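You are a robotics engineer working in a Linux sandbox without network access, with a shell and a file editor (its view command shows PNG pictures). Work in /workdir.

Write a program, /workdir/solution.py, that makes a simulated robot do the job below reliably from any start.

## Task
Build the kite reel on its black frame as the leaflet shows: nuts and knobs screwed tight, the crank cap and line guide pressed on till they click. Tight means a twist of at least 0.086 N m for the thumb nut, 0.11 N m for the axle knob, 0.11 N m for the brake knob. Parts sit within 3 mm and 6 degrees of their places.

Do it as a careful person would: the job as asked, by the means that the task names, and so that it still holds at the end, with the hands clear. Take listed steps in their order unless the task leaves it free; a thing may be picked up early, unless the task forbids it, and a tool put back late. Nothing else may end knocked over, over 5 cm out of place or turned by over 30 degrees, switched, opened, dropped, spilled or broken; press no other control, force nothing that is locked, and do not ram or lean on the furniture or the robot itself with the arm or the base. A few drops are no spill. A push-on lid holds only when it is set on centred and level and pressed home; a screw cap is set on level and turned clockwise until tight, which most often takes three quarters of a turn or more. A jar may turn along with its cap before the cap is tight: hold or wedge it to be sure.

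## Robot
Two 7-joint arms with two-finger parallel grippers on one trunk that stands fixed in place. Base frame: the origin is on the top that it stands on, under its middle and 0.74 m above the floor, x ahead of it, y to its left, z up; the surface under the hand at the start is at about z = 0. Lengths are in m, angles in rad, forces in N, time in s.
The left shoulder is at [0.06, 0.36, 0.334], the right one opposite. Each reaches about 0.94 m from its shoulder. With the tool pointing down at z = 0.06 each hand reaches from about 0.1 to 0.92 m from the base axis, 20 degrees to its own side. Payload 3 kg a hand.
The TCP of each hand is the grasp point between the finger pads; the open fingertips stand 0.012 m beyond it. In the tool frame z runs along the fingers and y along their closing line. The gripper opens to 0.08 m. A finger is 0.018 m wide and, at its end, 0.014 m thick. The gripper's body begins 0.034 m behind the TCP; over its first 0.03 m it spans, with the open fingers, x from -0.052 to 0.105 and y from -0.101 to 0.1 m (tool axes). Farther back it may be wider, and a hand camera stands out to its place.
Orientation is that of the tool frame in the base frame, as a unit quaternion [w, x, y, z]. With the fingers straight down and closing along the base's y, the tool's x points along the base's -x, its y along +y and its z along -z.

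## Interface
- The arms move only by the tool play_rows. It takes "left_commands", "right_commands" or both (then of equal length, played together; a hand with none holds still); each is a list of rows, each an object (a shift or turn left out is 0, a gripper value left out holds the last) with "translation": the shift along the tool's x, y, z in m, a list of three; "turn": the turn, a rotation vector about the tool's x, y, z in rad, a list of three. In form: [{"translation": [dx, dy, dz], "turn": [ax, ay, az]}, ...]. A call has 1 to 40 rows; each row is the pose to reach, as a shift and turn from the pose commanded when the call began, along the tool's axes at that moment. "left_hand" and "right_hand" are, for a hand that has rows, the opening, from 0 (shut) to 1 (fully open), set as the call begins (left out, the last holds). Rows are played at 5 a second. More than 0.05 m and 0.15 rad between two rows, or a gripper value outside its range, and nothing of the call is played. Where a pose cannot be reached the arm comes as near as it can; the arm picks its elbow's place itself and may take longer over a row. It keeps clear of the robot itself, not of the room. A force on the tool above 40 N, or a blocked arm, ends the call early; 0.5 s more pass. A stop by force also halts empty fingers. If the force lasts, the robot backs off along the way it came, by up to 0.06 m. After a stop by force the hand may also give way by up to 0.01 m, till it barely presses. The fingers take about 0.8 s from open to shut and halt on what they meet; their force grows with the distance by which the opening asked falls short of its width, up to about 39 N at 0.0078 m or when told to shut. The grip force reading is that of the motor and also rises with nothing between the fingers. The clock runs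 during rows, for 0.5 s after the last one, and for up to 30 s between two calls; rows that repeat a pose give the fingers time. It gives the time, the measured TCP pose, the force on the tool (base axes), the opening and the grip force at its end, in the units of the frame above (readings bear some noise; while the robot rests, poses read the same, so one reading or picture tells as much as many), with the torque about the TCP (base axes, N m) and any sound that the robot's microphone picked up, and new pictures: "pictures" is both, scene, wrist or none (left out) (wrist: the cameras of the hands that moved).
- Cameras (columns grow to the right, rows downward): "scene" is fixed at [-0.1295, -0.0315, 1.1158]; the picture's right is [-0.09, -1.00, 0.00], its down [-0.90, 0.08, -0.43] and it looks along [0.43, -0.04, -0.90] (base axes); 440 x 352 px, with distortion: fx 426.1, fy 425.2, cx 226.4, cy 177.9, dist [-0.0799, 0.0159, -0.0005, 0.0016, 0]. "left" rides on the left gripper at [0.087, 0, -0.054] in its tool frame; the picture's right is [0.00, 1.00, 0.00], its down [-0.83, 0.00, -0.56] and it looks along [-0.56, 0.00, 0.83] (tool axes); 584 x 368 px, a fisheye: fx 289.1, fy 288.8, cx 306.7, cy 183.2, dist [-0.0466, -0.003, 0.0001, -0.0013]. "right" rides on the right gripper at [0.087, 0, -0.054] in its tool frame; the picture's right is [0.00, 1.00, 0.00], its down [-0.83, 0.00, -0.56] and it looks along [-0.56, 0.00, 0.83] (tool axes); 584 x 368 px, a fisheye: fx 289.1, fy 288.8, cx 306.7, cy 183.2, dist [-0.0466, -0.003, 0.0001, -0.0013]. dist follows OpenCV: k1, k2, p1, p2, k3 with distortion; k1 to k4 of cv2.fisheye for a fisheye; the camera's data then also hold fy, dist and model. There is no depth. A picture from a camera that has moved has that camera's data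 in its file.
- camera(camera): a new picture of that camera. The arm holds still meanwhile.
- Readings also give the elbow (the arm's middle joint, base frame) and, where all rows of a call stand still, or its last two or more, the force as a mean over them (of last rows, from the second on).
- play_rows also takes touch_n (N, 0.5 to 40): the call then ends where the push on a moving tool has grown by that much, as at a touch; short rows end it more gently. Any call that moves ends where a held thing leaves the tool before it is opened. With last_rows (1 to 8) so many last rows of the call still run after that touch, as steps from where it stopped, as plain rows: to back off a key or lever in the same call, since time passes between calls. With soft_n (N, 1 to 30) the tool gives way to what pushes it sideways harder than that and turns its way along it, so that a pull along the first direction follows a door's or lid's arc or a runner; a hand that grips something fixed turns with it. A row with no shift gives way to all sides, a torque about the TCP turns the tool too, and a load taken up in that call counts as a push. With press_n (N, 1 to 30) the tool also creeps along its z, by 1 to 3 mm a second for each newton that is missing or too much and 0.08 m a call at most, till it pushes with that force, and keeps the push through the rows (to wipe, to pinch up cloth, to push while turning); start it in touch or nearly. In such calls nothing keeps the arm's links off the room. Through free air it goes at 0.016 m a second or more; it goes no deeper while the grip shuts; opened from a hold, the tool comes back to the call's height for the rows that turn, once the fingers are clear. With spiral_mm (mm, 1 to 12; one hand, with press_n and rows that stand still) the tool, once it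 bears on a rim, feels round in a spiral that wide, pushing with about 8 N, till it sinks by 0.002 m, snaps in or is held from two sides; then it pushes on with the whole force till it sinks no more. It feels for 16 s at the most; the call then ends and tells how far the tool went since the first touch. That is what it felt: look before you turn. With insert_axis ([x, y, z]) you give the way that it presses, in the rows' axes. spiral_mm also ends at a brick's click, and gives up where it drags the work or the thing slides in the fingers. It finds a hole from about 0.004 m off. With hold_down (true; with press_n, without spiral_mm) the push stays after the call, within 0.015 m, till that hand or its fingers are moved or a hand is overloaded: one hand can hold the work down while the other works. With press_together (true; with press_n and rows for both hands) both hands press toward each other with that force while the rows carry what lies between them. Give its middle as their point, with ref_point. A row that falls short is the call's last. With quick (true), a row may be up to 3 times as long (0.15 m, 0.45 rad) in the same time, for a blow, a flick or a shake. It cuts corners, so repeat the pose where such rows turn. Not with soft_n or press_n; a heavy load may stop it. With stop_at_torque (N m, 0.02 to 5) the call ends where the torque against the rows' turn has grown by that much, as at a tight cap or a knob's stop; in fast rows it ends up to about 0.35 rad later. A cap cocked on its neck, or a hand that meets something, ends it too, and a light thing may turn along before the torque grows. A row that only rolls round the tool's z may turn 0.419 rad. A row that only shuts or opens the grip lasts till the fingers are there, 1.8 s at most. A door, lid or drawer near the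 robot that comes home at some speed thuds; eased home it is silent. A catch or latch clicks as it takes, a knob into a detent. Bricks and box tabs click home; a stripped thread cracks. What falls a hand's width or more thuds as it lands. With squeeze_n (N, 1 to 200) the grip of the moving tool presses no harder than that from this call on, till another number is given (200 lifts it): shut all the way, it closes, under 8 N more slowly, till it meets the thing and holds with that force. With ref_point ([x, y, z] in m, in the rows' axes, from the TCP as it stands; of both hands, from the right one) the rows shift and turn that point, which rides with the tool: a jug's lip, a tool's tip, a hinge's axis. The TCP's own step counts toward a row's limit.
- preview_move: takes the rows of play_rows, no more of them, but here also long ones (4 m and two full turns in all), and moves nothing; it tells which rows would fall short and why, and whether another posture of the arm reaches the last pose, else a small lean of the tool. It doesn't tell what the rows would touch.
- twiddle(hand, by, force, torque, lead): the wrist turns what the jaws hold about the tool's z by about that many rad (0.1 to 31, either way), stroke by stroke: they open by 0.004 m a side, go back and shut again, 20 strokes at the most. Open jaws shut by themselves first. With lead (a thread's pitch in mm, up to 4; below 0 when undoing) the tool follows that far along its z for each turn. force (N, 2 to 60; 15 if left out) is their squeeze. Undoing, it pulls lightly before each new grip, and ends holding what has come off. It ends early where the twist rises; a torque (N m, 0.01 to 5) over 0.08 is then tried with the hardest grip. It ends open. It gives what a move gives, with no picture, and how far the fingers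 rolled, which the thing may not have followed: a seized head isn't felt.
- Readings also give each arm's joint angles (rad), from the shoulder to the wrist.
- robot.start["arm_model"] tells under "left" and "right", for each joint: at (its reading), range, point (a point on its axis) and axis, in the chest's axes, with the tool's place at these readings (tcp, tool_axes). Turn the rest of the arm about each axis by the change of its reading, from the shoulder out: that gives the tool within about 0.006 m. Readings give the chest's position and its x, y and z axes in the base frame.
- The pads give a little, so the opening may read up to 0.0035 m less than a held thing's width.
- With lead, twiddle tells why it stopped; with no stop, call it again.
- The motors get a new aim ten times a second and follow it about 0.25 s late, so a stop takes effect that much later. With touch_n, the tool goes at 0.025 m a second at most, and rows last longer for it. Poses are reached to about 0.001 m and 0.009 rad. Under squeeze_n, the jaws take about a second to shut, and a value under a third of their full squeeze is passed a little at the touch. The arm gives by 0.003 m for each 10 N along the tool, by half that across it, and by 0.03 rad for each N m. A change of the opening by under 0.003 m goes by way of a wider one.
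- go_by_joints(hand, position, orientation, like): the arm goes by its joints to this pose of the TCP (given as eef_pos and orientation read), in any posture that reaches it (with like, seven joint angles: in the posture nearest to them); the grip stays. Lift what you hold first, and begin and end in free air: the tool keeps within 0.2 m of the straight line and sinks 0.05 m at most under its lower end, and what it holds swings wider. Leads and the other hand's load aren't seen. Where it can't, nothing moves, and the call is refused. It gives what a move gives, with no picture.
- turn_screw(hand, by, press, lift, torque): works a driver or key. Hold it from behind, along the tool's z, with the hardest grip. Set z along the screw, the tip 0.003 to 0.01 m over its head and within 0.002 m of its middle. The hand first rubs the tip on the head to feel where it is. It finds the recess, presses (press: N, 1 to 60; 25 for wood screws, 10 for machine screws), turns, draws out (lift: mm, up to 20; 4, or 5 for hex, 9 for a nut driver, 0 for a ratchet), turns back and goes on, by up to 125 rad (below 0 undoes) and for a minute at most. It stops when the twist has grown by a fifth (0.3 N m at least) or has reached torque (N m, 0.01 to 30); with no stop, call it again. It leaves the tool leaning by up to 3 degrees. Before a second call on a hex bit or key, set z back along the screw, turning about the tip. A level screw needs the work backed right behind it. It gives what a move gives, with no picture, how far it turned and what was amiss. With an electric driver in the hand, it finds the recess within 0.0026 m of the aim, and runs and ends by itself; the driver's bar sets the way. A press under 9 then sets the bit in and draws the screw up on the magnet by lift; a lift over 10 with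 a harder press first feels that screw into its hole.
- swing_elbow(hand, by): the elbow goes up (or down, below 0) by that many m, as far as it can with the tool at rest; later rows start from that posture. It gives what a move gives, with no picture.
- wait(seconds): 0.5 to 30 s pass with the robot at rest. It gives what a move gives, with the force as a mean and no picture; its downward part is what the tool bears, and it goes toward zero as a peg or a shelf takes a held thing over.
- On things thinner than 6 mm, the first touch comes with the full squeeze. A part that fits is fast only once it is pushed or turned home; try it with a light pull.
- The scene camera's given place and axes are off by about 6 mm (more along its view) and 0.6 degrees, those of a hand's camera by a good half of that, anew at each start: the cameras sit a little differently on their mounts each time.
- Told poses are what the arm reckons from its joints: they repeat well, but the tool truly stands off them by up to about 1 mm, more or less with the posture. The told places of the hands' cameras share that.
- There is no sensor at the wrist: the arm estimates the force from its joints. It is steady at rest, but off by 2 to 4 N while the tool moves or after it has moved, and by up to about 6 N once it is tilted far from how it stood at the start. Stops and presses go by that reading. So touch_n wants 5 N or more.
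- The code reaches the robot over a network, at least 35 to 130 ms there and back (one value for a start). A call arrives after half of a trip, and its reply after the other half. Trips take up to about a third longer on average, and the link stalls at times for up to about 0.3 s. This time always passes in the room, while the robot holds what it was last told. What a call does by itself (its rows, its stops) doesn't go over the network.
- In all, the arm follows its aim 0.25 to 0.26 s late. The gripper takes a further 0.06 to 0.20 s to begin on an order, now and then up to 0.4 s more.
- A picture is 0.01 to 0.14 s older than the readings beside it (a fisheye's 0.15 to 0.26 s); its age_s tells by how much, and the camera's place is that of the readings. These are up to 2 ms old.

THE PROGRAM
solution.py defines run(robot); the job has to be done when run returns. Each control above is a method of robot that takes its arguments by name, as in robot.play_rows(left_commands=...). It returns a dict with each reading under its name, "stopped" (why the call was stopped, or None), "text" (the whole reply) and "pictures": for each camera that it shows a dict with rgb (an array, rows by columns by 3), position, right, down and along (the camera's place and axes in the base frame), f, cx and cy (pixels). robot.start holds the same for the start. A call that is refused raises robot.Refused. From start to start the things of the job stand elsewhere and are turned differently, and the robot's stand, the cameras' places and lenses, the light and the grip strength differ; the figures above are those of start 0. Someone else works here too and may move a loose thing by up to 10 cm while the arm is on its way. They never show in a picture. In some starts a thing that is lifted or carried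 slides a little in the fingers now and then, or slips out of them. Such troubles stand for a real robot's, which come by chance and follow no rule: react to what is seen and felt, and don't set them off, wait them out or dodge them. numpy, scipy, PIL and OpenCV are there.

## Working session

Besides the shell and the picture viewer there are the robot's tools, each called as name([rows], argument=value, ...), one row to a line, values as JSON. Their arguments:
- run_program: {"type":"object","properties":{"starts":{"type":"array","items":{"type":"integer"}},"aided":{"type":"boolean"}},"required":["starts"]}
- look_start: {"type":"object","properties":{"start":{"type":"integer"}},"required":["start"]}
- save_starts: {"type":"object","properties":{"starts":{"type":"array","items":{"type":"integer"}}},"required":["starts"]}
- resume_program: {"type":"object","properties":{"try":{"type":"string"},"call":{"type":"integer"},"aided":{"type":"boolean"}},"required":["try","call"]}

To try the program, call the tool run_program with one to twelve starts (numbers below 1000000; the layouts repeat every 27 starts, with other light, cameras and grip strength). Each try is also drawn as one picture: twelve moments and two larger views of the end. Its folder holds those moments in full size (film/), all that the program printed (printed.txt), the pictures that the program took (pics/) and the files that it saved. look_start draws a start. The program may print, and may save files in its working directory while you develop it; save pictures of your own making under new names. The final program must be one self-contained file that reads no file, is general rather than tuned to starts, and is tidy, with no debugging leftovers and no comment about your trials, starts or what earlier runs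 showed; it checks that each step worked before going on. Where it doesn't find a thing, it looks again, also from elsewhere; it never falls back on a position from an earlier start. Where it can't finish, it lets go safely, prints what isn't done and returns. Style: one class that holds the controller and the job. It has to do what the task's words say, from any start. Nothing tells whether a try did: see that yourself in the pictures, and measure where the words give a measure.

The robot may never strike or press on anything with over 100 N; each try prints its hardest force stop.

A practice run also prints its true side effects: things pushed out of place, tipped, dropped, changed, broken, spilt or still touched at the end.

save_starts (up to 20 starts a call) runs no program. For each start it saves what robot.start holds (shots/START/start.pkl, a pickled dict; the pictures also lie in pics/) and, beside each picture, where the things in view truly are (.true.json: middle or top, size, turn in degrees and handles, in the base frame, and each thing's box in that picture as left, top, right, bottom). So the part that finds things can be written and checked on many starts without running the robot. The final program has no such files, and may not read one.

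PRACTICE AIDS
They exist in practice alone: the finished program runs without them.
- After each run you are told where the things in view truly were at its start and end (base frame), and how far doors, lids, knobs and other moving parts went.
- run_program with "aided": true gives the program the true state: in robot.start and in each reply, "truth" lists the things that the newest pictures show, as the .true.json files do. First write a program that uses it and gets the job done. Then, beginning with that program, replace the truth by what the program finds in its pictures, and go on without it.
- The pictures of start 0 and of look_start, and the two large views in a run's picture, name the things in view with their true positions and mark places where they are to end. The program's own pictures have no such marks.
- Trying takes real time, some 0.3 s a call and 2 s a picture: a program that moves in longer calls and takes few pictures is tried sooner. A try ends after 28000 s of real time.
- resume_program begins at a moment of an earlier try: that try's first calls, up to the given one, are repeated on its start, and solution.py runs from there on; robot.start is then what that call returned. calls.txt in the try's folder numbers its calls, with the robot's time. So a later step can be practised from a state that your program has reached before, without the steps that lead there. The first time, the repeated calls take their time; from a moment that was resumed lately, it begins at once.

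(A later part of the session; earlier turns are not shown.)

```bash
cd /workdir; cat src/w_find.py src/x_plan.py
```

```text
    # ---------------------------------------------------------------- finding things

    def map_table(self, views):
        """Finds the table's top and the fixtures on it from the colours seen at each spot."""
        votes = np.full(TABLE_GRID.shape[:2] + (4,), 1e-9)
        for view in views:
            seen = self.in_sight(view, TABLE_GRID)
            at = tuple(self.project(view, TABLE_GRID[seen]).round().astype(int).T[::-1])
            colours, dark = view.colours[at], view.lightness[at] < -0.4
            votes[seen] += (np.c_[(colours == WOOD) & ~dark, colours == BROWN,
                                  dark & np.isin(colours, (GREY, BROWN)), np.ones(len(dark))]
                            / np.linalg.norm(TABLE_GRID[seen] - view.place, axis=1)[:, None] ** 4)
        wood, brown, dark = np.moveaxis(votes[..., :3] / votes[..., 3:], -1, 0)
        patches = ndimage.label(ndimage.binary_opening(wood > 0.75, np.ones((5, 5))))[0]
        ours = patches == np.bincount(patches[patches > 0]).argmax()
        top = np.zeros(ours.shape, np.uint8)
        cv2.fillConvexPoly(top, cv2.convexHull(np.argwhere(ours)[:, ::-1].astype(np.int32)), 1)
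        self.edge_distance = ndimage.distance_transform_edt(np.pad(top, 1))[1:-1, 1:-1] * CELL
        half_turn = np.radians(np.arange(-90, 90, 1.5))
        jig, worth = self.locate(dark * top, 0.0317, 0.1718, half_turn)
        if worth < 0.4:
            raise RuntimeError("the frame is not in sight")
        ends = [make_pose(jig[:3] + 0.0472 * heading(yaw + np.pi / 2), yaw)
                for yaw in (jig[3], wrap(jig[3] + np.pi))]
        near = sorted(views, key=lambda view: np.linalg.norm(view.place - jig[:3]))[:3]
        upper = np.vstack([SHAPES[kind] for kind in FRAME_KINDS[1:]])
        frame = max(ends, key=lambda pose: sum(
            self.best_pose(view, upper, pose_grid(pose, 0.01, 0.001))[1] for view in near))
        self.fixtures = [thing(kind, frame, "fixed") for kind in FRAME_KINDS]
        brown[np.abs((TABLE_GRID - jig[:3]) @ heading(jig[3])) < 0.045] = 0
        stand, worth = self.locate(brown * top, 0.019, 0.019, half_turn[30:90:5])
        if worth > 0.15:
            self.fixtures.append(thing("stand", stand, "fixed"))
        foot, worth = self.locate((1 - wood) * (self.edge_distance > 0.04), 0.02, 0.212,
                                  half_turn[40:80], open_back=True)
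        if worth > 0.5:
            foot[:3] -= 0.02 * heading(foot[3])
            self.fixtures.append(thing("leaflet", foot, "fixed"))

    @staticmethod
    def locate(shares, a, b, yaws, open_back=False):
        """The pose of a rectangle with half sides a and b that is fullest, with least round it."""
        span = np.arange(-int((b + 0.03) / CELL), int((b + 0.03) / CELL) + 1) * CELL
        spots = np.stack(np.meshgrid(span, span, 0.0, indexing="ij"), -1)[:, :, 0]
        best = None, -1.0
        for yaw in yaws:
            x, y, _ = np.moveaxis(spots @ rot(2, yaw), -1, 0)
            outside = np.maximum(np.abs(x) - a, np.abs(y) - b)
            inner = np.clip(0.5 - outside / CELL, 0, 1)
            ring = (1 - inner) * (outside < 0.016) * ((x < a) | (not open_back))
            scores = cv2.filter2D(shares, -1, inner / inner.sum() - ring / ring.sum(),
                                  borderType=cv2.BORDER_CONSTANT)
            if scores.max() > best[1]:
                best = make_pose(TABLE_GRID.reshape(-1, 3)[scores.argmax()], yaw), scores.max()
        return best

    def table_margin(self, position):
        """How far inside the table's edge this spot lies."""
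        cell = ((position[..., :2] - TABLE_GRID[0, 0, :2]) / CELL).round().astype(int)
        cell = np.clip(cell, 0, np.array(TABLE_GRID.shape[:2]) - 1)
        return self.edge_distance[cell[..., 0], cell[..., 1]]

    def covers(self, view, points, item, margin=0.0):
        """Which points this thing hides from the camera."""
        axes = pose_axes(item.pose)
        return hidden((points - item.pose[:3]) @ axes, (self.eye(view)[0] - item.pose[:3]) @ axes,
                      grown(SHAPES[item.kind], margin))

    def open_table(self, view):
        """Each pixel's spot on the table, and whether the hand and the reel leave it in sight."""
        rows, columns = view.colours.shape
        ground = self.on_plane(view, np.dstack(np.meshgrid(np.arange(columns), np.arange(rows))), 0.0)
        coarse = ground[1::3, 1::3]
        clear = self.in_sight(view, coarse)
        for item in self.fixtures + [part for part in self.parts if part.state == "fitted"]:
            if item.kind != "leaflet":
                clear[clear] = ~self.covers(view, coarse[clear], item, 0.002)
        return ground, cv2.resize(clear.astype(np.uint8), (columns, rows), None, 0, 0, 0) > 0

    def patches(self, view, clear):
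        """The patches of a part's colour that have wood round them, each with its box of pixels."""
        fringe = ndimage.binary_dilation(np.isin(view.colours, (RED, TEAL, BLUE, GREEN)), iterations=3)
        for colour in set(COLOURS.values()):
            mask = (view.colours == colour) & clear
            if colour == GREY:
                mask = (mask | (view.colours == BROWN) & clear) & ~fringe
            blobs = ndimage.label(ndimage.binary_opening(ndimage.binary_fill_holes(mask), np.ones((3, 3))))[0]
            for label, box in enumerate(ndimage.find_objects(blobs), 1):
                box = tuple(slice(max(0, s.start - pad), s.stop + pad) for s in box
                            for pad in [6 + (s.stop - s.start) // 3])
                blob = blobs[box] == label
                ring = ndimage.binary_dilation(blob, iterations=5) & clear[box]
                ring &= ~ndimage.binary_dilation(blob, iterations=2)
                wood = ring & (view.colours[box] == WOOD)
                rim = ndimage.binary_dilation(blob) & ~blob
                if (blob.sum() > 14 and mask[box][blob].mean() > 0.3 and clear[box][rim].mean() > 0.7
                        and wood.sum() > max(0.65 * ring.sum(), 4 * blob.sum() ** 0.5)):
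                    lightness = view.lightness[box]
                    yield colour, box, blob, np.median(lightness[blob]) - np.median(lightness[wood])

    def sightings(self, view, ground, clear):
        """The parts that stand upright on the table, as far as this view tells."""
        fixtures = cKDTree(self.obstacles(self.fixtures)[:, :2])
        for colour, box, blob, lightness in self.patches(view, clear):
            middle = ground[box][blob].mean(0)
            if not self.well_seen(view, middle):
                continue
            away = np.linalg.norm(middle - view.place)
            part = max((self.compare(view, kind, ground[box], blob, clear[box]) for kind in COLOURS
                        if COLOURS[kind] == colour
                        and (colour != GREY or (kind in BLACK_KINDS) == (lightness < -0.53))),
                       key=lambda guess: guess.worth)
            if part.kind in ("spacer", "bearing"):
                sealed, contrast = self.find_seal(view, part.pose)
                part.kind = "bearing" if contrast > 0.045 or away > 0.3 and lightness < 0.15 else "spacer"
                part.pose = sealed if contrast > 0.1 else part.pose
            if (part.worth > (0.68 if colour == GREY else 0.55) and self.table_margin(part.pose) > 0.01
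                    and fixtures.query(part.pose[:2])[0] > RADIUS[part.kind] - 0.008):
                part.trust, part.view = (part.worth - 0.4) / away, view
                yield part

    @staticmethod
    def well_seen(view, spot):
        return np.linalg.norm(spot - view.place) < min(0.62, 2.1 * view.place[2])

    def update_parts(self, view):
        """Brings the list of loose parts up to date: some may be gone, others new or better seen."""
        ground, clear = self.open_table(view)
        for part in self.loose():
            points = part.pose[:3] + top_points(SHAPES[part.kind][:1])
            if self.well_seen(view, part.pose[:3]) and self.in_sight(view, points).all():
                at = tuple(self.project(view, points).round().astype(int).T[::-1])
                if (clear[at] & (view.colours[at] == WOOD)).mean() > 0.85:
                    self.forget(part)
        for seen in self.sightings(view, ground, clear):
            rivals = [part for part in self.loose()
                      if distance(part.pose, seen.pose) < RADIUS[part.kind] + RADIUS[seen.kind] - 0.004]
            if all(seen.trust > part.trust * (0.3 if distance(part.pose, seen.pose) > 0.008
                                              and view.time > part.view.time + 60 else 0.8)
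                   for part in rivals):
                self.find_yaw(view, seen)
                for part in rivals:
                    self.forget(part)
                self.parts.append(seen)

    def find_yaw(self, view, part):
        """Turns a flange or the line guide until its studs, pin or sides lie on the picture's edges."""
        if part.kind in SYMMETRY:
            solids = SHAPES[part.kind]
            cut = 3 * (part.kind != "line guide")
            poses = [make_pose(part.pose[:3], yaw) for yaw in np.arange(0, SYMMETRY[part.kind], 0.07)]
            part.pose = max((self.best_pose(view, solids[cut:], pose_grid(pose, 0.001, 0.001, 0.02, 0.02),
                                            [solids[:cut]]) for pose in poses), key=lambda found: found[1])[0]

    def loose(self, kind=None):
        return [part for part in self.parts if part.state == "loose" and kind in (None, part.kind)]

    def forget(self, part):
        self.parts = [other for other in self.parts if other is not part]

    def find_seal(self, view, pose):
        """The nearby pose at which a bearing's seal would be darkest beside its rings, and by how much."""
        poses = pose_grid(pose, 0.004, 0.0005)
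        circle = np.array([heading(angle) for angle in np.arange(0, 6.28, 0.4)])
        rings = np.array([0.0056, 0.0076, 0.0096])[:, None, None] * circle + 0.007 * UP
        pixels = self.project(view, poses[:, None, :3] + rings.reshape(-1, 3)).astype(np.float32)
        inner, seal, outer = np.split(cv2.remap(view.lightness, pixels, None, cv2.INTER_LINEAR), 3, 1)
        contrasts = np.percentile((inner + outer) / 2 - seal, 35, axis=1)
        return poses[contrasts.argmax()], contrasts.max()

    def compare(self, view, kind, ground, blob, clear):
        """Stands a part of this kind where the patch is, and rates how well their outlines agree."""
        thin = (slice(None, None, 1 + len(blob) // 70),) * 2
        ground, blob, clear = ground[thin], blob[thin], clear[thin]
        place, middle = self.eye(view)[0], ground[blob].mean(0)
        best = thing(kind, None, "loose", worth=-1.0)
        for yaw in np.arange(4 if kind == "line guide" else 1) * np.pi / 4:
            share = SHAPES[kind][0, 5] / 2 / place[2]
            part = thing(kind, make_pose((middle + share * (place - middle)) * [1, 1, 0], yaw), "loose")
            for step in range(4):
                shape = self.covers(view, ground, part)
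                if step < 3 and (shape & clear).any():
                    part.pose[:3] += (1 - share) * (middle - ground[shape & clear].mean(0))
            part.worth = ((shape & blob).sum() / ((shape | blob) & clear).sum()
                          * min(1.0, 1.5 * (shape & clear).sum() / max(1, shape.sum())))
            best = max(best, part, key=lambda guess: guess.worth)
        return best

    # ---------------------------------------------------------------- choosing grips and places

    def seat(self, step):
        """The pose of the step's part once it is home."""
        place, on_reel, _ = POSTS[step.post]
        yaw = self.reel_yaw if on_reel or step.kind in LARGE else self.frame[3]
        return make_pose(self.frame[:3] * [1, 1, 0] + rot(2, yaw) @ np.r_[place, step.seat], yaw)

    def grips(self, part, lean, points):
        """The ways of closing the fingers on the part that keep the hand off these points."""
        width, tips = GRIPS[part.kind]
        yaws = {"studded flange": part.pose[3] + np.arange(6) * np.pi / 3,
                "line guide": part.pose[3] + np.array([0.5, 1.5]) * np.pi}.get(part.kind, YAWS)
        if "flange" in part.kind:
            pins = top_points(SHAPES[part.kind][3:]) @ pose_axes(part.pose).T
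            points = np.vstack([points, part.pose[:3] + pins])
        sine, cosine = abs(np.sin(lean)), np.cos(lean)
        corner, depth = FINGERTIP * sine - 0.009 * cosine, FINGERTIP * cosine + 0.009 * sine
        height = max(tips + (depth if lean else FINGERTIP), hand_depth(tool_axes(0.0, lean)) + 0.002)
        sides = (-1, 1) if part.kind == "spool" else (0,)
        for yaw, side, beyond in product(yaws, sides, (0.001, 0.005) if lean else (0.0,)):
            axes, ahead = tool_axes(yaw, lean), max(corner, 0.0) + beyond
            if height - depth + (ahead - corner) * sine / cosine > max(tips + 0.004, HEIGHT[part.kind] - 0.002):
                continue
            reach = side * SPOOL_WALL * axes[:, 1] + height * UP - np.sign(lean) * ahead * heading(yaw)
            for opening in (width + 0.014, width + 0.007):
                gap = self.hand_gap(part.pose[:3] * [1, 1, 0] + reach, axes, opening, points)
                if gap > 0.008 or gap > 0.0025 and opening < width + 0.01:
                    yield SimpleNamespace(
                        axes=axes, reach=reach, opening=opening, gap=gap, lean=lean,
                        offset=-reach @ axes, part_axes=axes.T @ pose_axes(part.pose),
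                        cost=3 * abs(lean) + 0.1 * abs(wrap(yaw)) + 150 * beyond
                        + 100 * max(0.012 - gap, 0) + 30 * (width + 0.014 - opening))
                    break

    def placing_yaws(self, step, offset, part_axes):
        """The tool's headings at which a part that is held like this can go on its post."""
        yaw = self.seat(step)[3]
        turned = yaw - np.arctan2(*(tool_axes(0.0) @ part_axes)[[1, 0], 0])
        thirds = np.arange(3) * 2 * np.pi / 3
        if step.kind == "spool":
            return (yaw - np.sign(offset[1]) * np.pi / -2 + thirds[:, None] + [0, -0.3, 0.3]).ravel()
        if step.kind == "thumb nut":
            return yaw + np.arctan2(*POSTS[step.post][0][::-1]) + np.array([0, np.pi])
        if step.kind == "line guide":
            return [yaw - np.pi / 2]
        return {"studded flange": turned + thirds, "crank flange": [turned],
                "bearing": self.reel_yaw + np.arange(6) * np.pi / 3}.get(step.kind, YAWS[::2])

    def placing(self, hand, step, offset, part_axes):
        """The cost and the tool's axes of the plainest way to set the part on, or None."""
        room, options = cKDTree(self.obstacles()), []
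        others = self.obstacles(self.loose() + self.fixtures[len(FRAME_KINDS):])
        for yaw in self.placing_yaws(step, offset, part_axes):
            axes = tool_axes(yaw)
            position = np.r_[self.seat(step)[:2], step.let_go] - axes @ offset
            found = self.posture(hand, position, axes, room, self.roll_room(step))
            if found and self.hand_gap(position, axes, 0.04, others) > 0.004:
                options.append((found[1] + 0.1 * abs(wrap(yaw)), axes))
        return min(options, key=lambda option: option[0], default=None)

    @staticmethod
    def roll_room(step):
        return 0.15 + (SCREWS[step.kind][3] / 2 if step.kind in SCREWS else 0.0)

    def plan_grip(self, part, step=None, leans=(0.0,), points=None):
        """The best grip that an arm can reach; with a step, one from which it can also fit the part."""
        points = self.obstacles(without=part) if points is None else points
        room, placings, best = cKDTree(self.obstacles()), {}, SimpleNamespace(cost=np.inf, hand=None)
        for lean in leans:
            grips = self.grips(part, lean, points) if 3 * abs(lean) < best.cost else []
            for grip, hand in product(sorted(grips, key=lambda grip: grip.cost), SIDE):
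                found = grip.cost < best.cost and self.posture(
                    hand, part.pose[:3] * [1, 1, 0] + grip.reach, grip.axes, room)
                placing = 0.0, None
                if found and step:
                    key = hand, grip.offset[1].round(2), tool_yaw(grip.axes) * (part.kind in SYMMETRY)
                    if key not in placings:
                        placings[key] = self.placing(hand, step, grip.offset, grip.part_axes)
                    placing = placings[key]
                repeats = sum(1 + (abs(wrap(tool_yaw(grip.axes) - yaw)) < 0.4)
                              for kind, used, yaw in self.tried if (kind, used) == (part.kind, hand))
                if found and placing and (cost := grip.cost + found[1] + placing[0] + repeats / 2) < best.cost:
                    best = SimpleNamespace(**{**vars(grip), "cost": cost}, hand=hand, placing=placing[1])
        return best if best.hand else None

    def free_spots(self, kind, start):
        """Places on the table where this part can wait until its turn, the nearest first."""
        points = self.obstacles(self.fixtures + self.parts + self.whole_reel())
        spots = TABLE_GRID[::5, ::5].reshape(-1, 3)
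        gaps = np.minimum(cKDTree(points[:, :2]).query(spots[:, :2])[0], self.table_margin(spots) - 0.03)
        gaps -= RADIUS[kind]
        bases = np.hypot(spots[:, 0] - SHOULDER[0], np.abs(spots[:, 1]) - SHOULDER[1])
        usable = (gaps > 0.035) & (bases > 0.22 + RADIUS[kind]) & (spots[:, 0] > 0.17)
        costs = (np.linalg.norm(spots - self.frame[:3], axis=1) + np.linalg.norm(spots - start, axis=1)
                 - 6 * np.minimum(gaps, 0.07))
        for spot in spots[usable][np.argsort(costs[usable])][:60]:
            plan = self.plan_grip(thing(kind, make_pose(spot), "loose"), points=points)
            if plan and plan.gap > 0.01:
                yield spot

    def whole_reel(self):
        return [thing(step.kind, self.seat(step), "fitted") for step in STEPS]

    def handiest(self, position, axes):
        """The hand that reaches this pose most easily."""
        room = cKDTree(self.obstacles())
        return min(SIDE, key=lambda hand: (self.posture(hand, position, axes, room) or (None, np.inf))[1]
                   + 0.3 * (hand in self.resting))
```

```bash
cd /workdir; cat src/x_skills.py
```

```text
    # ---------------------------------------------------------------- measuring from close by

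    def two_views(self, hand, position, axes, opening, without=None):
        """From above this pose, looks steeply down at what lies under it, and then from the pose."""
        points = self.obstacles(without=without)
        room, forward = cKDTree(points), heading(tool_yaw(axes))
        for ahead, up in ((0.05, 0.025), (0.05, 0.06), (0.03, 0.08), (0.0, 0.08)):
            outlook = position + ahead * forward + up * UP
            if (self.hand_gap(outlook - 0.02 * UP, axes, opening, points) > 0.006
                    and self.posture(hand, outlook, axes, room)):
                break
        self.reach(hand, position + up * UP, axes)
        self.move(hand, outlook, axes)
        views = [self.look(hand)]
        self.reach(hand, position + up * UP, axes)
        self.reach(hand, position, axes)
        return views + [self.look(hand)]

    def reach(self, hand, position, axes=None, **options):
        if not self.move(hand, position, axes, **options):
            raise RuntimeError(f"the {hand} hand was stopped on its way")

    def approach(self, hand, position, axes, above, roll_room=0.15):
        if not self.travel(hand, position, axes, above, roll_room):
            raise RuntimeError(f"the {hand} arm finds no way to its goal")

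    def cover(self, pose, without=None):
        """The solids of the parts that are on the reel, in the frame of this pose."""
        solids = [np.zeros((0, 6))]
        for part in self.parts:
            if part.state == "fitted" and part is not without and part.step.post not in ("socket", "brake post"):
                own = SHAPES[part.kind]
                places = part.pose[:3] + own[:, :3] * [1, 1, 0] @ rot(2, part.pose[3]).T
                places = (places - pose[:3]) @ rot(2, pose[3])
                solids.append(np.c_[places[:, :2], own[:, 2:4], own[:, 4:] + places[:, 2:]])
        return np.vstack(solids)

    def measure_post(self, views, step):
        """The pose of the step's post in these views; its height is the arm's error there."""
        solids = POSTS[step.post][2].copy()
        solids[:, 4] = np.maximum(solids[:, 4], step.seat * (step.post != "socket"))
        if step.kind == "crank cap":
            solids[:, 4] = 0.098
        solids = solids[solids[:, 5] >= solids[:, 4]]
        pose = self.seat(step) * [1, 1, 0, 1, 0, 0]
        turn, cover = 0.1 * (step.post == "studs"), [self.cover(pose)]
        pose = self.best_pose(views[0], solids, pose_grid(pose, 0.004 if turn else 0.006, 0.001, turn, 0.02), cover)[0]
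        pose, worth = self.fit(views, solids, pose, [0.003, 0.003, 0.001, turn, 0, 0], cover)
        if worth < 0.3:
            raise RuntimeError(f"the {step.post} is not where it should be")
        if turn:
            self.turned_reel(pose[3])
        return pose

    def turned_reel(self, yaw):
        """Notes the reel's heading, and with it where the parts on it stand."""
        self.reel_yaw = yaw
        for part in self.parts:
            if part.state == "fitted":
                part.pose[[0, 1, 3]] = self.seat(part.step)[[0, 1, 3]]

    def measure_reel(self):
        """Finds the axle and the reel's heading from above; tells which hand looked."""
        position, axes = self.frame[:3] + [0.03, 0, 0.16], tool_axes(0.0)
        hand = self.handiest(position, axes)
        self.approach(hand, position, axes, 0.0)
        view, pose = self.look(hand), make_pose(self.frame[:3] * [1, 1, 0], self.reel_yaw)
        solids = np.vstack([SHAPES["axle"], self.cover(pose)])
        radii = np.hypot(solids[:, 0], solids[:, 1])
        half = np.pi if radii.max() > STUD_RADIUS + 0.01 else np.pi / 3
        pose = max((self.best_pose(view, solids[radii > 0.01],
                                   pose_grid(pose + [0, 0, 0, turn, 0, 0], 0.002, 0.001, 0.03, 0.015),
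                                   [solids[radii < 0.01]])
                    for turn in np.arange(-half, half, 0.075)), key=lambda found: found[1])[0]
        pose = self.fit([view], solids, pose, [0.002, 0.002, 0.0005, 0.05, 0, 0])[0]
        self.frame[:2] = pose[:2]
        self.turned_reel(pose[3])
        return hand

    def seen_in_hand(self, view):
        """Where this view shows the held part, in the tool's frame."""
        held = view.held
        tilt_x, tilt_y, yaw = Rotation.from_matrix(view.tool @ held.axes).as_euler("XYZ")
        pose = np.r_[view.tcp + view.tool @ held.offset, yaw, tilt_x, tilt_y]
        solids = SHAPES[held.part.kind]
        poses = pose_grid(pose, 0.004, 0.001)
        pose = self.best_pose(view, solids, poses, past_load=False)[0]
        pose, worth = self.fit([view], solids, pose, [0.003, 0.003, 0, 0, 0, 0], past_load=False)
        return (pose[:3] - view.tcp) @ view.tool, worth

    def check_grip(self, hand, view=None):
        """Makes sure that the part is still in the fingers and, with a view, that it has not slid."""
        held = self.held[hand]
        if self.width(hand) < held.width - 0.003:
            self.held[hand] = None
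            self.forget(held.part)
            raise RuntimeError(f"the {held.part.kind} slipped out of the fingers")
        allowed = 0.0022 if held.part.kind in LARGE else 0.0015
        if view and np.linalg.norm(self.seen_in_hand(view)[0] - held.seen) > allowed:
            raise RuntimeError(f"the {held.part.kind} slid in the fingers")

    # ---------------------------------------------------------------- picking up and setting down

    def pick(self, part, plan):
        """Finds the part again from close by, grips it as planned and lifts it."""
        hand, axes, kind = plan.hand, plan.axes, part.kind
        self.set_opening(hand, plan.opening)
        above = max(HEIGHT[kind] + 0.03 - plan.reach[2], 0.025)
        self.approach(hand, part.pose[:3] * [1, 1, 0] + plan.reach, axes, above + 0.06)
        views = self.two_views(hand, part.pose[:3] * [1, 1, 0] + plan.reach + above * UP, axes, plan.opening)
        for view in views:
            self.update_parts(view)
        near = [other for other in self.loose(kind) if distance(other.pose, part.pose) < 0.012]
        if not near:
            raise RuntimeError(f"the {kind} is no longer where it was")
        planned, part, solids = part.pose, near[0], SHAPES[kind]
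        turn = 0.1 * (kind in SYMMETRY)
        pose = part.pose.copy()
        pose[3] = planned[3] + wrap(pose[3] - planned[3], SYMMETRY.get(kind, 1e-9))
        pose = self.best_pose(views[0], solids, pose_grid(pose, 0.004, 0.001, 2 * turn, 0.04))[0]
        pose, worth = self.fit(views, solids, pose, [0.003, 0.003, 0.001, turn, 0, 0])
        if worth < 0.3:
            self.forget(part)
            raise RuntimeError(f"what was taken for the {kind} does not look like it")
        part.pose = pose * [1, 1, 0, 1, 0, 0]
        axes = rot(2, pose[3] - planned[3]) @ axes
        position = pose[:3] + rot(2, pose[3] - planned[3]) @ plan.reach
        if (abs(pose[3] - planned[3]) > 0.3
                or self.hand_gap(position, axes, plan.opening, self.obstacles(without=part)) < 0.0015):
            raise RuntimeError(f"the {kind} needs another grip")
        self.reach(hand, position + above * UP, axes)
        self.settle(hand, position + above * UP, axes)
        self.move(hand, self.aim[hand][0] - above * UP, step=0.02, touch_n=10)
        if np.linalg.norm(self.tcp(hand) - position) > 0.003:
            raise RuntimeError(f"the fingers did not get down round the {kind}")
        self.shift(hand, np.zeros(3), rest=3, squeeze_n=200, **{hand + "_hand": 0.0})
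        if not -0.005 < self.width(hand) - GRIPS[kind][0] < 0.002:
            self.set_opening(hand, plan.opening)
            raise RuntimeError(f"the fingers did not close on the {kind}")
        offset = (pose[:3] - self.tcp(hand)) @ self.tool(hand)
        offset[1] = plan.offset[1]
        part.state = "held"
        held = self.held[hand] = SimpleNamespace(
            part=part, offset=offset, axes=self.tool(hand).T @ pose_axes(pose), width=self.width(hand))
        held.seen = self.seen_in_hand(self.look(hand))[0]
        self.shift(hand, 0.02 * UP, step=0.005)
        self.check_grip(hand)
        self.shift(hand, (TRAVEL_HEIGHT - self.aim[hand][0][2]) * UP, step=0.02)
        self.check_grip(hand)

    def foot(self, hand):
        return (self.tcp(hand) + self.tool(hand) @ self.held[hand].offset)[2]

    def lower(self, hand, height, force=6):
        """Lowers the held part to that height or until it touches."""
        self.shift(hand, (height - self.foot(hand)) * UP, step=0.003, rest=2, touch_n=force)

    def let_go(self, hand, pose, state):
        part = self.held[hand].part
        self.set_opening(hand, GRIPS[part.kind][0] + 0.008)
        part.pose, part.state, self.held[hand] = pose, state, None

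    def put_aside(self, hand):
        """Stands the held part upright on a free spot of the table."""
        held = self.held[hand]
        kind, upright = held.part.kind, held.axes.T
        self.rise(hand, TRAVEL_HEIGHT)
        yaws = sorted(YAWS[::2], key=lambda yaw: abs(wrap(yaw - tool_yaw(self.tool(hand)))))
        for spot in self.free_spots(kind, self.tcp(hand) * [1, 1, 0]):
            points = self.obstacles()
            if np.linalg.norm(points[:, :2] - spot[:2], axis=1).min() < RADIUS[kind] + 0.03:
                continue
            for axes in (rot(2, yaw - tool_yaw(upright)) @ upright for yaw in yaws):
                position = spot - axes @ held.offset
                if self.hand_gap(position, axes, 0.05, points) > 0.01 and self.travel(hand, position, axes, 0.07):
                    break
            else:
                self.check_grip(hand)
                continue
            self.check_grip(hand)
            self.update_parts(self.look(hand))
            if np.linalg.norm(self.obstacles()[:, :2] - spot[:2], axis=1).min() > RADIUS[kind] + 0.025:
                self.reach(hand, position + 0.015 * UP)
                self.lower(hand, -0.004)
                self.check_grip(hand)
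                held.part.trust = 0.0
                self.let_go(hand, make_pose(spot, np.arctan2(*(axes @ held.axes)[[1, 0], 0])), "loose")
                self.shift(hand, 0.05 * UP, step=0.01)
                return
        raise RuntimeError(f"there is no room to set the {kind} down")

    # ---------------------------------------------------------------- fitting a part

    def find_post(self, hand, step, axes, offset):
        """Measures the step's post with the empty hand, held as it will be with the part in it."""
        position = np.r_[self.seat(step)[:2], step.let_go] - axes @ offset
        above = POSTS[step.post][2][:, 5].max() + 0.014 - step.let_go
        self.set_opening(hand, 0.04)
        self.approach(hand, position, axes, above + 0.04, self.roll_room(step))
        return self.measure_post(self.two_views(hand, position + above * UP, axes, 0.04), step)

    def slide_on(self, hand, step, post, axes):
        """Carries the held part to the post and lowers it, feeling for the way in where it catches."""
        goal = post[2] + step.let_go
        position = np.r_[post[:2], goal] - axes @ self.held[hand].offset
        above = POSTS[step.post][2][:, 5].max() + 0.005 - step.let_go
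        self.approach(hand, position, axes, above + 0.01, self.roll_room(step))
        self.check_grip(hand, self.look(hand))
        self.reach(hand, position + above * UP, axes)
        self.settle(hand, position + above * UP, axes)
        for width in (2, 3, 4, 0):
            self.lower(hand, goal - 0.003)
            self.check_grip(hand)
            if self.foot(hand) < goal + 0.002:
                return
            if width:
                self.shift(hand, np.zeros(3), rest=1, press_n=10, spiral_mm=width)
                self.shift(hand, 0.001 * UP)
        raise RuntimeError(f"the {step.kind} does not go on the {step.post}")

    def press_home(self, hand, step, post):
        """Presses the held part down, harder each time, until it clicks."""
        heard = self.reading["text"]
        for force in (10, 14, 19, 25, 32):
            if "snap" in heard or "click" in heard:
                return
            self.shift(hand, 0.001 * UP)
            self.lower(hand, post[2] + step.seat - 0.006, force)
            heard = self.reading["text"]
        if "snap" not in heard and "click" not in heard:
            raise RuntimeError(f"the {step.kind} does not click")

    def roll(self, hand, by, sink=0.0, wait=0, **options):
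        """Turns the tool about its own axis, after sinking a little and waiting for some rows."""
        count = 1 + int(abs(by) / 0.4)
        rows = [{"translation": [0.0, 0.0, sink], "turn": [0.0, 0.0, by * share]}
                for share in np.r_[np.zeros(wait), np.arange(1, count + 1) / count]]
        stopped = self.call("play_rows", **{hand + "_commands": rows}, **options)["stopped"]
        position, axes = self.aim[hand]
        self.took_aim(hand, None if stopped else position + sink * axes[:, 2], axes @ rot(2, by))
        if stopped:
            raise RuntimeError(f"the {hand} hand was stopped while turning")

    def go_round(self, hand, place, opening):
        """Lowers the open fingers until their tips are at this place, on either side of what is there."""
        position, axes = place + FINGERTIP * UP, self.aim[hand][1]
        self.set_opening(hand, opening)
        self.reach(hand, np.r_[place[:2], self.aim[hand][0][2]])
        self.reach(hand, position + 0.02 * UP)
        self.settle(hand, position + 0.02 * UP, axes)
        self.shift(hand, -0.02 * UP, step=0.01, touch_n=10)
        if self.tcp(hand)[2] > position[2] + 0.003:
            raise RuntimeError("the fingers met something on their way down")

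    def screw_tight(self, hand, step, pose):
        """Turns the part at this pose stroke by stroke, until the fingers slip on it.

        The squeeze limits the twist, which is read as the torque that goes when the fingers open.
        """
        pitch, wanted, squeeze, stroke = SCREWS[step.kind]
        (width, tips), depth = GRIPS[step.kind], max(0.0, pose[2] - step.seat)
        self.go_round(hand, pose[:3] + tips * UP, width + 0.008)
        turned, ahead, tight = 0.0, 0.0, 0
        while turned < 2 * THREAD_TURN:
            if step.kind == "thumb nut" and turned + stroke > THREAD_TURN - 2:
                stroke = 0.7
            self.roll(hand, -stroke / 2 - ahead)
            sink = min(depth, pitch * stroke / 2 / np.pi)
            self.roll(hand, stroke, sink, 5, squeeze_n=squeeze, **{hand + "_hand": 0.0})
            turned, ahead, depth = turned + stroke, stroke / 2, depth - sink
            gripped, loaded = self.width(hand), self.reading[hand + "_ft_torque"][2]
            self.set_opening(hand, width + 0.008)
            twist = abs(loaded - self.reading[hand + "_ft_torque"][2])
            if gripped < width - 0.005:
                break
            tight = tight + 1 if twist > wanted + 0.04 else 0
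            if tight == 2:
                self.roll(hand, -ahead)
                return
            if turned > THREAD_TURN + 5 and not tight:
                squeeze = min(squeeze + 1, 26.0)
        raise RuntimeError(f"the {step.kind} does not get tight")

    def seat_bearing(self, hand, step, pose):
        """Feels whether the bearing is down in its hub, and rocks the hub sideways until it is."""
        top = step.seat + HEIGHT["bearing"]
        for sway in (0.001, 0.0015, 0.002, 0.0025, 0.0):
            self.go_round(hand, np.r_[pose[:2], top + 0.012], 0.012)
            self.shift(hand, -0.016 * UP, step=0.003, rest=2, touch_n=8)
            seated = self.tcp(hand)[2] - FINGERTIP < top + 0.0012
            self.shift(hand, 0.015 * UP)
            if seated:
                return
            if sway:
                self.go_round(hand, np.r_[pose[:2], top - 0.0075], 0.042)
                self.shift(hand, np.zeros(3), rest=5, squeeze_n=15, **{hand + "_hand": 0.0})
                rows = [{"translation": (sway * heading(angle)).tolist()} for angle in np.arange(24) * np.pi / 4]
                self.call("play_rows", **{hand + "_commands": rows + [{"translation": [0.0, 0.0, 0.0]}]})
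                self.set_opening(hand, 0.042)
                self.shift(hand, 0.025 * UP)
        raise RuntimeError("the bearing does not sink into its hub")

    def inspect(self, part):
        """Looks at a part on its post from above; gives its pose there, and forgets it if it is gone."""
        hand, step = part.hand, part.step
        axes = tool_axes(part.tool_yaw + self.seat(step)[3])
        position = np.r_[part.pose[:2], step.let_go + GRIPS[part.kind][1] + FINGERTIP]
        self.rise(hand, INSPECTION_HEIGHT)
        self.set_opening(hand, 0.06)
        if distance(self.tcp(hand), position) > 0.06 or abs(wrap(tool_yaw(self.tool(hand)) - tool_yaw(axes))) > 0.3:
            self.approach(hand, position, axes, INSPECTION_HEIGHT - position[2], self.roll_room(step))
        views = self.two_views(hand, np.r_[position[:2], INSPECTION_HEIGHT], axes, 0.06)
        solids, cover = SHAPES[part.kind], [self.cover(part.pose, part)]
        pose = self.best_pose(views[0], solids, pose_grid(part.pose, 0.003, 0.001), cover)[0]
        pose, worth = self.fit(views, solids, pose, [0.003, 0.003, 0.003, 0, 0, 0], cover)
        if worth < 0.3:
            self.forget(part)
            raise RuntimeError(f"the {part.kind} is not on its {step.post}")
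        return pose

    def turn_reel_home(self):
        """Turns the reel by its crank until the crank points at the robot, as in the leaflet."""
        for _ in range(4):
            self.measure_reel()
            turn = wrap(self.frame[3] + np.pi - self.reel_yaw)
            if abs(turn) < 0.02:
                return
            grip = next(part for part in self.parts if part.kind == "crank grip" and part.state == "fitted")
            hand, pose = grip.hand, self.inspect(grip)
            self.go_round(hand, pose[:3] + 0.022 * UP, 0.03)
            self.shift(hand, np.zeros(3), rest=5, squeeze_n=10, **{hand + "_hand": 0.0})
            for yaw in self.reel_yaw + np.linspace(0, turn, 2 + int(abs(turn) / 0.15))[1:]:
                self.shift(hand, CRANK_RADIUS * (heading(yaw) - heading(self.reel_yaw)), step=0.003)
                self.turned_reel(yaw)
            self.set_opening(hand, 0.03)
            self.rise(hand, INSPECTION_HEIGHT)
        raise RuntimeError("the crank does not stay where it is turned")
```

```bash
cd /workdir; cat src/z_job.py dev/full.py dev/proxy.py dev/conf.py; cat tools/ed.py tools/seq.py tools/jseq.py tools/tz.py tools/pic.py tools/build.py
```

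```text
    # ---------------------------------------------------------------- the job

    def survey(self, shift=0.0):
        """Views of the whole table, taken by each hand on its own side."""
        views = []
        for hand, (x, y, yaw) in product(SIDE, SURVEY):
            position = np.array([x - shift, (y + shift) * SIDE[hand], SURVEY_HEIGHT])
            if self.travel(hand, position, tool_axes(yaw + 10 * shift)):
                views.append(self.look(hand))
        return views

    def calibrate(self, hand):
        """Finds how the camera really sits on the hand, from views of the frame from all sides."""
        solids = np.vstack([SHAPES[kind] for kind in FRAME_KINDS if kind != "bar"])
        cover, matches, side = [SHAPES["bar"]], [], SIDE[hand]
        for x, z, yaw, lean in ((0.0, 0.19, 0.0, 0.0), (0.02, 0.125, 0.0, 0.0), (0.01, 0.14, 0.0, -0.4),
                                (0.0, 0.125, -side, 0.0), (0.0, 0.125, side, 0.0), (0.0, 0.15, 2 * side, 0.0)):
            if self.travel(hand, self.frame[:3] + [x, 0, z], tool_axes(yaw * np.pi / 2, lean)):
                view = self.look(hand)
                pose = self.best_pose(view, solids, pose_grid(self.frame, 0.014, 0.001), cover)[0]
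                pose, worth = self.fit([view], solids, pose, [0.01, 0.01, 0.004, 0.03, 0.01, 0.01], cover, 4.0)
                if worth > 0.35:
                    matches.append(self.match(view, solids, pose, 1.5, cover))
        if len(matches) < 3:
            raise RuntimeError(f"the {hand} camera does not see enough of the frame")
        pose, spread = self.frame, [0.02, 0.02, 0.0005, 0.05, 0.002, 0.002]
        for scale in (8.0, 3.0, 1.0, 0.6, 0.6, 0.6):
            if scale < 1:
                matches = [self.match(match.view, solids, pose, 1.5, cover) for match in matches]
            pose, self.mount[hand], _ = self.solve(matches, pose, self.frame, spread, scale,
                                                   [0.005] * 3 + [0.01] * 3)
        self.frame[[0, 1, 3]] = pose[[0, 1, 3]]

    def get_ready(self):
        """Finds the frame and the parts, and calibrates both cameras."""
        for hand in SIDE:
            self.rise(hand, SURVEY_HEIGHT)
        for hand in sorted(SIDE, key=lambda hand: -SIDE[hand] * self.tcp(hand)[1]):
            self.park(hand)
        views = self.survey()
        self.map_table(views)
        self.frame = self.fixtures[0].pose
        for hand in reversed(SIDE):
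            self.calibrate(hand)
        self.reel_yaw = self.frame[3] + np.pi
        for view in views:
            self.update_parts(view)

    def search(self, kind):
        """Looks for a missing part: first closely at those that resemble it, then all over the table."""
        for part in [part for part in self.loose() if COLOURS[part.kind] == COLOURS[kind]
                     and part.kind not in LARGE and part.trust < 2]:
            for hand, yaw in product(sorted(SIDE, key=lambda hand: -SIDE[hand] * part.pose[1]), YAWS[::3]):
                if self.travel(hand, part.pose[:3] + 0.14 * UP - 0.03 * heading(yaw), tool_axes(yaw)):
                    self.update_parts(self.look(hand))
                    break
            if self.loose(kind):
                return
        for shift in (0.0, 0.06, -0.06):
            for view in self.survey(shift):
                self.update_parts(view)
            if self.loose(kind):
                return
        raise LookupError(f"no {kind} is to be found")

    def move_aside(self, part):
        """Moves a part to a free spot; tells whether any grip on it could be reached."""
        plan = self.plan_grip(part, leans=LEANS)
        if plan:
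            self.tried.append((part.kind, plan.hand, tool_yaw(plan.axes)))
            self.pick(part, plan)
            self.put_aside(plan.hand)
        return bool(plan)

    def choose(self, step):
        """A part for the step and its grip; a part that cannot be gripped where it is gets moved."""
        for _ in range(4):
            if not self.loose(step.kind):
                self.search(step.kind)
            parts = self.loose(step.kind)
            options = [(plan, part) for part in parts if (plan := self.plan_grip(part, step))]
            if options:
                return min(options, key=lambda option: option[0].cost)
            neighbours = [other for other in self.loose() if any(
                0 < distance(other.pose, part.pose) < RADIUS[other.kind] + 0.09 for part in parts)]
            if not any(self.move_aside(part) for part in parts + neighbours):
                break
        raise RuntimeError(f"no hand can grip the {step.kind}")

    def set_on(self, step):
        """Fetches the step's part and sets it on its post; the cap and the guide are pressed home."""
        plan, part = self.choose(step)
        hand, axes = plan.hand, plan.placing
        self.tried.append((step.kind, hand, tool_yaw(plan.axes)))
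        post = self.find_post(hand, step, axes, plan.offset)
        self.pick(part, plan)
        held = self.held[hand]
        yaws = self.placing_yaws(step, held.offset, held.axes)
        axes = tool_axes(min(yaws, key=lambda yaw: abs(wrap(yaw - tool_yaw(axes)))))
        self.slide_on(hand, step, post, axes)
        if step.kind in ("crank cap", "line guide"):
            self.press_home(hand, step, post)
        part, pose = held.part, self.seat(step)
        if step.kind in SCREWS:
            pose[2] = self.foot(hand) - post[2]
        part.step, part.hand, part.tool_yaw = step, hand, tool_yaw(axes) - pose[3]
        self.reach(hand, self.tcp(hand) + 0.0003 * UP, axes)
        self.let_go(hand, pose, "fitted")
        self.shift(hand, 0.02 * UP, step=0.01)
        return part

    def fit_part(self, step):
        """One try at a step of the leaflet; a part that is on its post already is only made fast."""
        if POSTS[step.post][1]:
            self.measure_reel()
        part = next((part for part in self.parts if part.state == "fitted" and part.step is step), None)
        part = part or self.set_on(step)
        pose = self.inspect(part)
        if step.kind == "bearing":
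            self.seat_bearing(part.hand, step, pose)
        if step.kind in SCREWS:
            part.pose[2] = (part.pose[2] + step.seat) / 2
            self.screw_tight(part.hand, step, pose)
            part.pose[2] = step.seat
            pose = self.inspect(part)
        if step.kind != "bearing" and pose[2] > step.seat + 0.003:
            raise RuntimeError(f"the {step.kind} is not down on its seat")

    def recover(self):
        """After a setback: lifts the hands clear, and sets down what they hold."""
        for hand in SIDE:
            if self.held[hand]:
                self.shift(hand, 0.04 * UP, step=0.005)
                self.check_grip(hand)
                self.put_aside(hand)
            self.rise(hand, TRAVEL_HEIGHT)

    def persist(self, action, *arguments):
        """Tries an action again and again while it meets setbacks."""
        self.tried = []
        for attempt in range(12):
            try:
                if attempt:
                    self.recover()
                return action(*arguments)
            except RuntimeError as setback:
                print(f"Trying again: {setback}.")
        raise LookupError("too many setbacks")

    def make_room(self):
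        """Moves the parts away that the growing reel would put out of a hand's reach."""
        for _ in range(6):
            for part in self.loose():
                last = max(k for k, step in enumerate(STEPS) if step.kind == part.kind)
                points = self.obstacles(self.fixtures + self.whole_reel()[:last])
                if (distance(part.pose, self.frame) < RADIUS[part.kind] + 0.19 and last > 1
                        and not self.plan_grip(part, points=points) and self.move_aside(part)):
                    break
            else:
                return

    def build(self):
        self.get_ready()
        self.persist(self.make_room)
        for step in STEPS:
            self.persist(self.fit_part, step)
            if step.kind == "crank cap":
                self.persist(self.turn_reel_home)
        for hand in SIDE:
            self.park(hand)
import time, traceback
NAMES = {'reel spacer': 'spacer', 'line spool': 'spool', 'ball bearing': 'bearing'}
exec(open('/workdir/dev/conf.py').read())
class Dev(ReelBuilder):
    def look(self, hand):
        self.call('wait', seconds=0.5)
        r = self.robot.camera(camera=hand); self.truth = r.get('truth', []) or []
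        v = self.make_view(hand, r['pictures'][hand]); v.n = self.robot.n
        return v
    def true(self, kind, pose):
        T = [t for t in self.truth if NAMES.get(t['name'], t['name']) == kind]
        return min(T, key=lambda t: np.linalg.norm(np.array(t['centre']) - pose[:3]), default=None)
    def at(self): return f"#{self.robot.n} t{self.reading['time']:.0f} r{time.time() - self.t0:.0f}"
    def calibrate(self, hand):
        super().calibrate(hand); t = self.true('reel frame', self.frame)
        log('calibrated', hand, self.mount[hand] * 1000, self.frame * 1000, t and (t['centre'], t['yaw']), self.at())
    def get_ready(self):
        super().get_ready()
        log('ready', [f.kind for f in self.fixtures[5:]], [(p.kind, *(p.pose[:2] * 1000).round().astype(int).tolist(), round(p.trust, 1)) for p in self.parts], self.at())
    def pick(self, part, plan):
        log(' pick', part.kind, part.pose[:4] * 1000, plan.hand, 'yaw', round(np.degrees(tool_yaw(plan.axes))), 'lean', plan.lean, 'open', round(plan.opening, 3), self.at())
        super().pick(part, plan); h = self.held[plan.hand]; t = self.true(part.kind, h.part.pose)
        log('  held', h.part.pose[:4] * 1000, t and (t['centre'], t['yaw']), 'offset', h.offset * 1000, 'seen', h.seen * 1000, 'w', h.width, self.at())
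    def fit(self, views, solids, pose, spread, *a, **k):
        p, w = super().fit(views, solids, pose, spread, *a, **k)
        log('    fit', sys._getframe(1).f_code.co_name, [getattr(v, 'n', 0) for v in views], (p - pose)[:4] * 1000, round(w, 2))
        return p, w
    def seen_in_hand(self, view):
        o, w = super().seen_in_hand(view); t = self.true(view.held.part.kind, view.tcp)
        log('    in hand', o * 1000, t and ((np.array(t['centre']) - view.tcp) @ view.tool * 1000, t['tilt']))
        return o, w
    def measure_post(self, views, step):
        p = super().measure_post(views, step); log('  post', step.post, (p - self.seat(step) * [1, 1, 0, 1, 0, 0])[:4] * 1000, self.at()); return p
    def measure_reel(self):
        hand = super().measure_reel(); t = self.true('studded flange', self.frame); u = self.true('crank flange', self.frame)
        log('  reel', hand, self.frame[:2] * 1000, round(np.degrees(self.reel_yaw), 1), [(t['centre'], t['yaw'] - 90) for t in (t, u) if t and t['centre'][2] > .04], self.at())

    def lower(self, hand, height, force=6):
        super().lower(hand, height, force); log('  lower to', round(height * 1000, 1), 'foot', round(self.foot(hand) * 1000, 1))
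    def put_aside(self, hand):
        log(' put aside', self.at()); super().put_aside(hand)
    def search(self, kind):
        log(' search', kind, self.at()); super().search(kind)
    def set_opening(self, hand, opening):
        before = self.reading[hand + '_ft_torque'][2], self.width(hand)
        super().set_opening(hand, opening)
        if sys._getframe(1).f_code.co_name == 'screw_tight': self.twists.append(round(before[0] - self.reading[hand + '_ft_torque'][2], 2))
    def screw_tight(self, hand, step, *a):
        self.twists = []
        try: super().screw_tight(hand, step, *a)
        finally: log('  twists', self.twists, self.at())
    def inspect(self, part):
        r = super().inspect(part); t = self.true(part.kind, part.pose)
        log('  fitted', part.kind, r[:3] * 1000, t and (t['centre'], t['foot_top_z'], t['yaw'], t['tilt']), self.at())
        return r

    def fit_part(self, step):
        log('== step', STEPS.index(step) if step.kind != 'bearing' else step.seat, step.kind, self.at())
        return super().fit_part(step)
    def recover(self):
        self.setbacks += 1
        if self.setbacks > MAX_SETBACKS: raise LookupError('dev limit')
        super().recover()
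    def save(self, i):
        d = {a: v for a, v in self.__dict__.items() if a not in ('robot', 'reading')}
        d['parts'] = [SimpleNamespace(**{**vars(p), 'view': SimpleNamespace(time=p.view.time)}) if hasattr(p, 'view') else p for p in d['parts']]
        pickle.dump((i, self.robot.n, d), open(f'state{i}.pkl', 'wb')); log('saved', i, self.robot.n)
def print(*a): log('!!', *a, traceback.format_exc().splitlines()[-3].strip()[:60] if sys.exc_info()[0] else '')
def run(robot):
    first = 0
    if RESUME:
        first, n, d = pickle.load(open(RESUME, 'rb'))
        robot.start['arm_model'] = pickle.load(open('/workdir/shots/0/start.pkl', 'rb'))['arm_model']
        b = Dev(Proxy(robot, n)); b.__dict__.update(d)
    else: b = Dev(Proxy(robot))
    b.t0 = time.time(); b.setbacks = 0; b.truth = []; i = -1
    try:
        if not RESUME:
            b.get_ready(); b.save(-1)
        if first <= 0: b.persist(b.make_room)
        for i in range(max(first, 0), STOP):
            b.save(i); b.setbacks = 0
            b.persist(b.fit_part, STEPS[i])
            if i == 11: b.persist(b.turn_reel_home)
        b.save(STOP)
        for h in SIDE: b.park(h)
        sys.stdout.write('done ' + b.at() + '\n')
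    except Exception as e:
        log(traceback.format_exc()); sys.stdout.write(f'FAILED step {i} {e!r} {b.at()}\n')
import pickle, sys, os
np.set_printoptions(precision=2, suppress=True, linewidth=170)
LOG = open('log.txt', 'w')
def log(*a):
    LOG.write(' '.join(map(str, a)) + '\n'); LOG.flush()
class Proxy:
    def __init__(s, robot, first=0):
        s._r = robot; s.start = robot.start; s.Refused = robot.Refused; s.n = first; s.f = open('replies.pkl', 'wb'); s.truth = {}
        pickle.dump((first, 'start', {}, robot.start), s.f)
    def __getattr__(s, name):
        def go(**k):
            try:
                r = getattr(s._r, name)(**k)
            except s.Refused as e:
                log('   REFUSED', name, str(e)[:300]); pickle.dump((s.n, name, k, 'refused'), s.f); raise
            s.n += 1
            pickle.dump((s.n, name, k, r), s.f); s.f.flush()
            h = k.get('hand') or k.get('camera') or ('left' if 'left_commands' in k else 'right')
            extra = [l for l in r['text'].splitlines() if not l.startswith(('left_', 'right_', 'chest', 'time', 'truth', 'Picture', 'picture', 'stops so far', 'head pan')) and 'joints allow' not in l]
            if name != 'wait' and name != 'camera' and (r.get('stopped') or name == 'twiddle' or extra or 'press_n' in k or 'touch_n' in k):
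                log(f'   #{s.n}', name, {a: b for a, b in k.items() if 'commands' not in a and a not in ('position', 'like', 'orientation')}, np.array(r[h + '_eef_pos']) * 1000, 'F', r[h + '_ft_force'], 'T', r[h + '_ft_torque'], 'w', r[h + '_grip_width'], ' | '.join(extra).replace("; the commanded pose now lies on the row's line, as far along as the tool got", '').replace('the force on the tool changed by as much as was asked', 'TOUCH')[:420])
            return r
        return go
RESUME, STOP, MAX_SETBACKS = None, 14, 4
import re
def sub(f,a,b):
    f='/workdir/'+(f if '/' in f else 'src/'+f)+'.py'; t=open(f).read(); assert t.count(a)==1,(f,a,t.count(a)); open(f,'w').write(t.replace(a,b))
def rdef(f,name,new):
    f='/workdir/'+(f if '/' in f else 'src/'+f)+'.py'; t=open(f).read()
    m=re.search(r'    (@staticmethod\n    )?def '+name+r'\(.*?(?=\n    def |\n    @static|\n    # ---|\Z)',t,re.S); assert m,name
    open(f,'w').write(t[:m.start()]+new.strip('\n')+'\n'+t[m.end():] if new.strip() else t[:m.start()]+t[m.end()+1:])
import sys; sys.path.insert(0,'/workdir/tools')
from pic import replies
import numpy as np
np.set_printoptions(precision=1,suppress=True,linewidth=170)
lo,hi=int(sys.argv[2]),int(sys.argv[3]); h='right'
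for n,name,a,r in replies(sys.argv[1]):
    h=a.get('hand') or a.get('camera') or ('left' if 'left_commands' in a else 'right' if 'right_commands' in a else h)
    if lo<=n<=hi and r!='refused' and 'left_eef_pos' in r and (name!='wait' or len(sys.argv)>4):
        print(n,name[:5],h[0],r['time'],np.array(r[h+'_eef_pos'])*1000,'F',r[h+'_ft_force'],'w',r[h+'_grip_width'],r[h+'_finger_force'],{k:(round(v,3) if isinstance(v,float) else v) for k,v in a.items() if k in('touch_n','press_n','left_hand','right_hand','by')},(r['stopped'] or '')[:70])
import sys
from off import *
lo,hi=int(sys.argv[2]),int(sys.argv[3]); h='right'
for n,name,a,r in replies(sys.argv[1]):
    if n>hi: break
    h=a.get('hand') or a.get('camera') or ('left' if 'left_commands' in a else 'right' if 'right_commands' in a else h)
    if lo<=n and r=='refused': print(n,'REFUSED',h,np.array(a['position'])*1000,np.array(a['like']))
    elif lo<=n and 'left_eef_pos' in r and name!='wait':
        q=np.array(r[h+'_joint angles']); o=np.array(r[OTHER[h]+'_joint angles'])
        print(n,name[:5],h[0],(np.array(r[h+'_eef_pos'])*1000).round(),q,'like' if 'like' in a else '',np.array(a.get('like',[])),'gap',round(ReelBuilder.robot_gap(h,q,o),3),'SHORT' if 'out of reach' in r['text'] else '')
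import sys
from pic import replies
import numpy as np
np.set_printoptions(precision=2,suppress=True,linewidth=200)
lo,hi=int(sys.argv[2]),int(sys.argv[3]); rows=[];prev=None;pend=None
for n,name,a,r in replies(sys.argv[1]):
    if n>hi: break
    if n<lo or name!='play_rows' or r=='refused': continue
    h='left' if 'left_commands' in a else 'right'
    if pend: rows.append(pend+[r[h+'_ft_torque'][2]]); pend=None
    if 'squeeze_n' in a and a['squeeze_n']<100 and prev: pend=[a['squeeze_n'],r[h+'_finger_force'],r[h+'_grip_width']*1000,*(np.array(r[h+'_ft_force'])-prev[h+'_ft_force']),prev[h+'_ft_torque'][2],r[h+'_ft_torque'][2]]
    prev=r
R=np.array(rows)
for k,nm in enumerate(['sq','ff','w','dFx','dFy','dFz','back','load','open']): print(nm.ljust(4),' '.join((f'{v*100:3.0f}' if k>5 else f'{v:3.0f}' if k!=2 else f'{(v%10)*10:3.0f}') for v in R[:,k]))
# pic.py run cols scale n1 n2 ... [x0 y0 x1 y1 via CROP env]; pictures turned so that they look upright
import sys,pickle,cv2,os,numpy as np
def replies(run):
    f=open(f'/workdir/runs/{run}/replies.pkl','rb')
    while True:
        try: yield pickle.load(f)
        except EOFError: return
if __name__=='__main__':
    run=sys.argv[1]; cols=int(sys.argv[2]); k=float(sys.argv[3]); want=[int(a) for a in sys.argv[4:]]; ims={}
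    x0,y0,x1,y1=eval(os.environ.get('CROP','0,0,584,368'))
    for n,name,a,r in replies(run):
        if name=='camera' and n in want:
            im=r['pictures'][a['camera']]['rgb'][:,:,::-1]
            if a['camera']!='scene': im=im[::-1,::-1]
            im=cv2.resize(np.ascontiguousarray(im[y0:y1,x0:x1]),None,fx=k,fy=k,interpolation=cv2.INTER_CUBIC)
            cv2.putText(im,str(n),(2,12),0,.45,(0,255,255),1); ims[n]=im
    L=[ims[n] for n in want if n in ims]
    while len(L)%cols: L.append(L[0]*0)
    cv2.imwrite('/workdir/view/m.png',np.vstack([np.hstack(L[i:i+cols]) for i in range(0,len(L),cols)]))
import sys
S=lambda n:open('/workdir/src/'+n+'.py').read()
ORDER=['a_head','b_shapes','c_robot','d_geom','e_kin','c_job','k_class','m_motion','v_vision','w_find','x_plan','x_skills','z_job']
def text(): 
    import os
    return ''.join(S(n) for n in ORDER if os.path.exists('/workdir/src/'+n+'.py'))
if __name__=='__main__':
    t=text()
    for n in sys.argv[1:]: t+='\n\n'+open('/workdir/dev/'+n+'.py').read()
    compile(t,'s','exec'); open('/workdir/solution.py','w').write(t); print(len(t.splitlines()),'lines')
```

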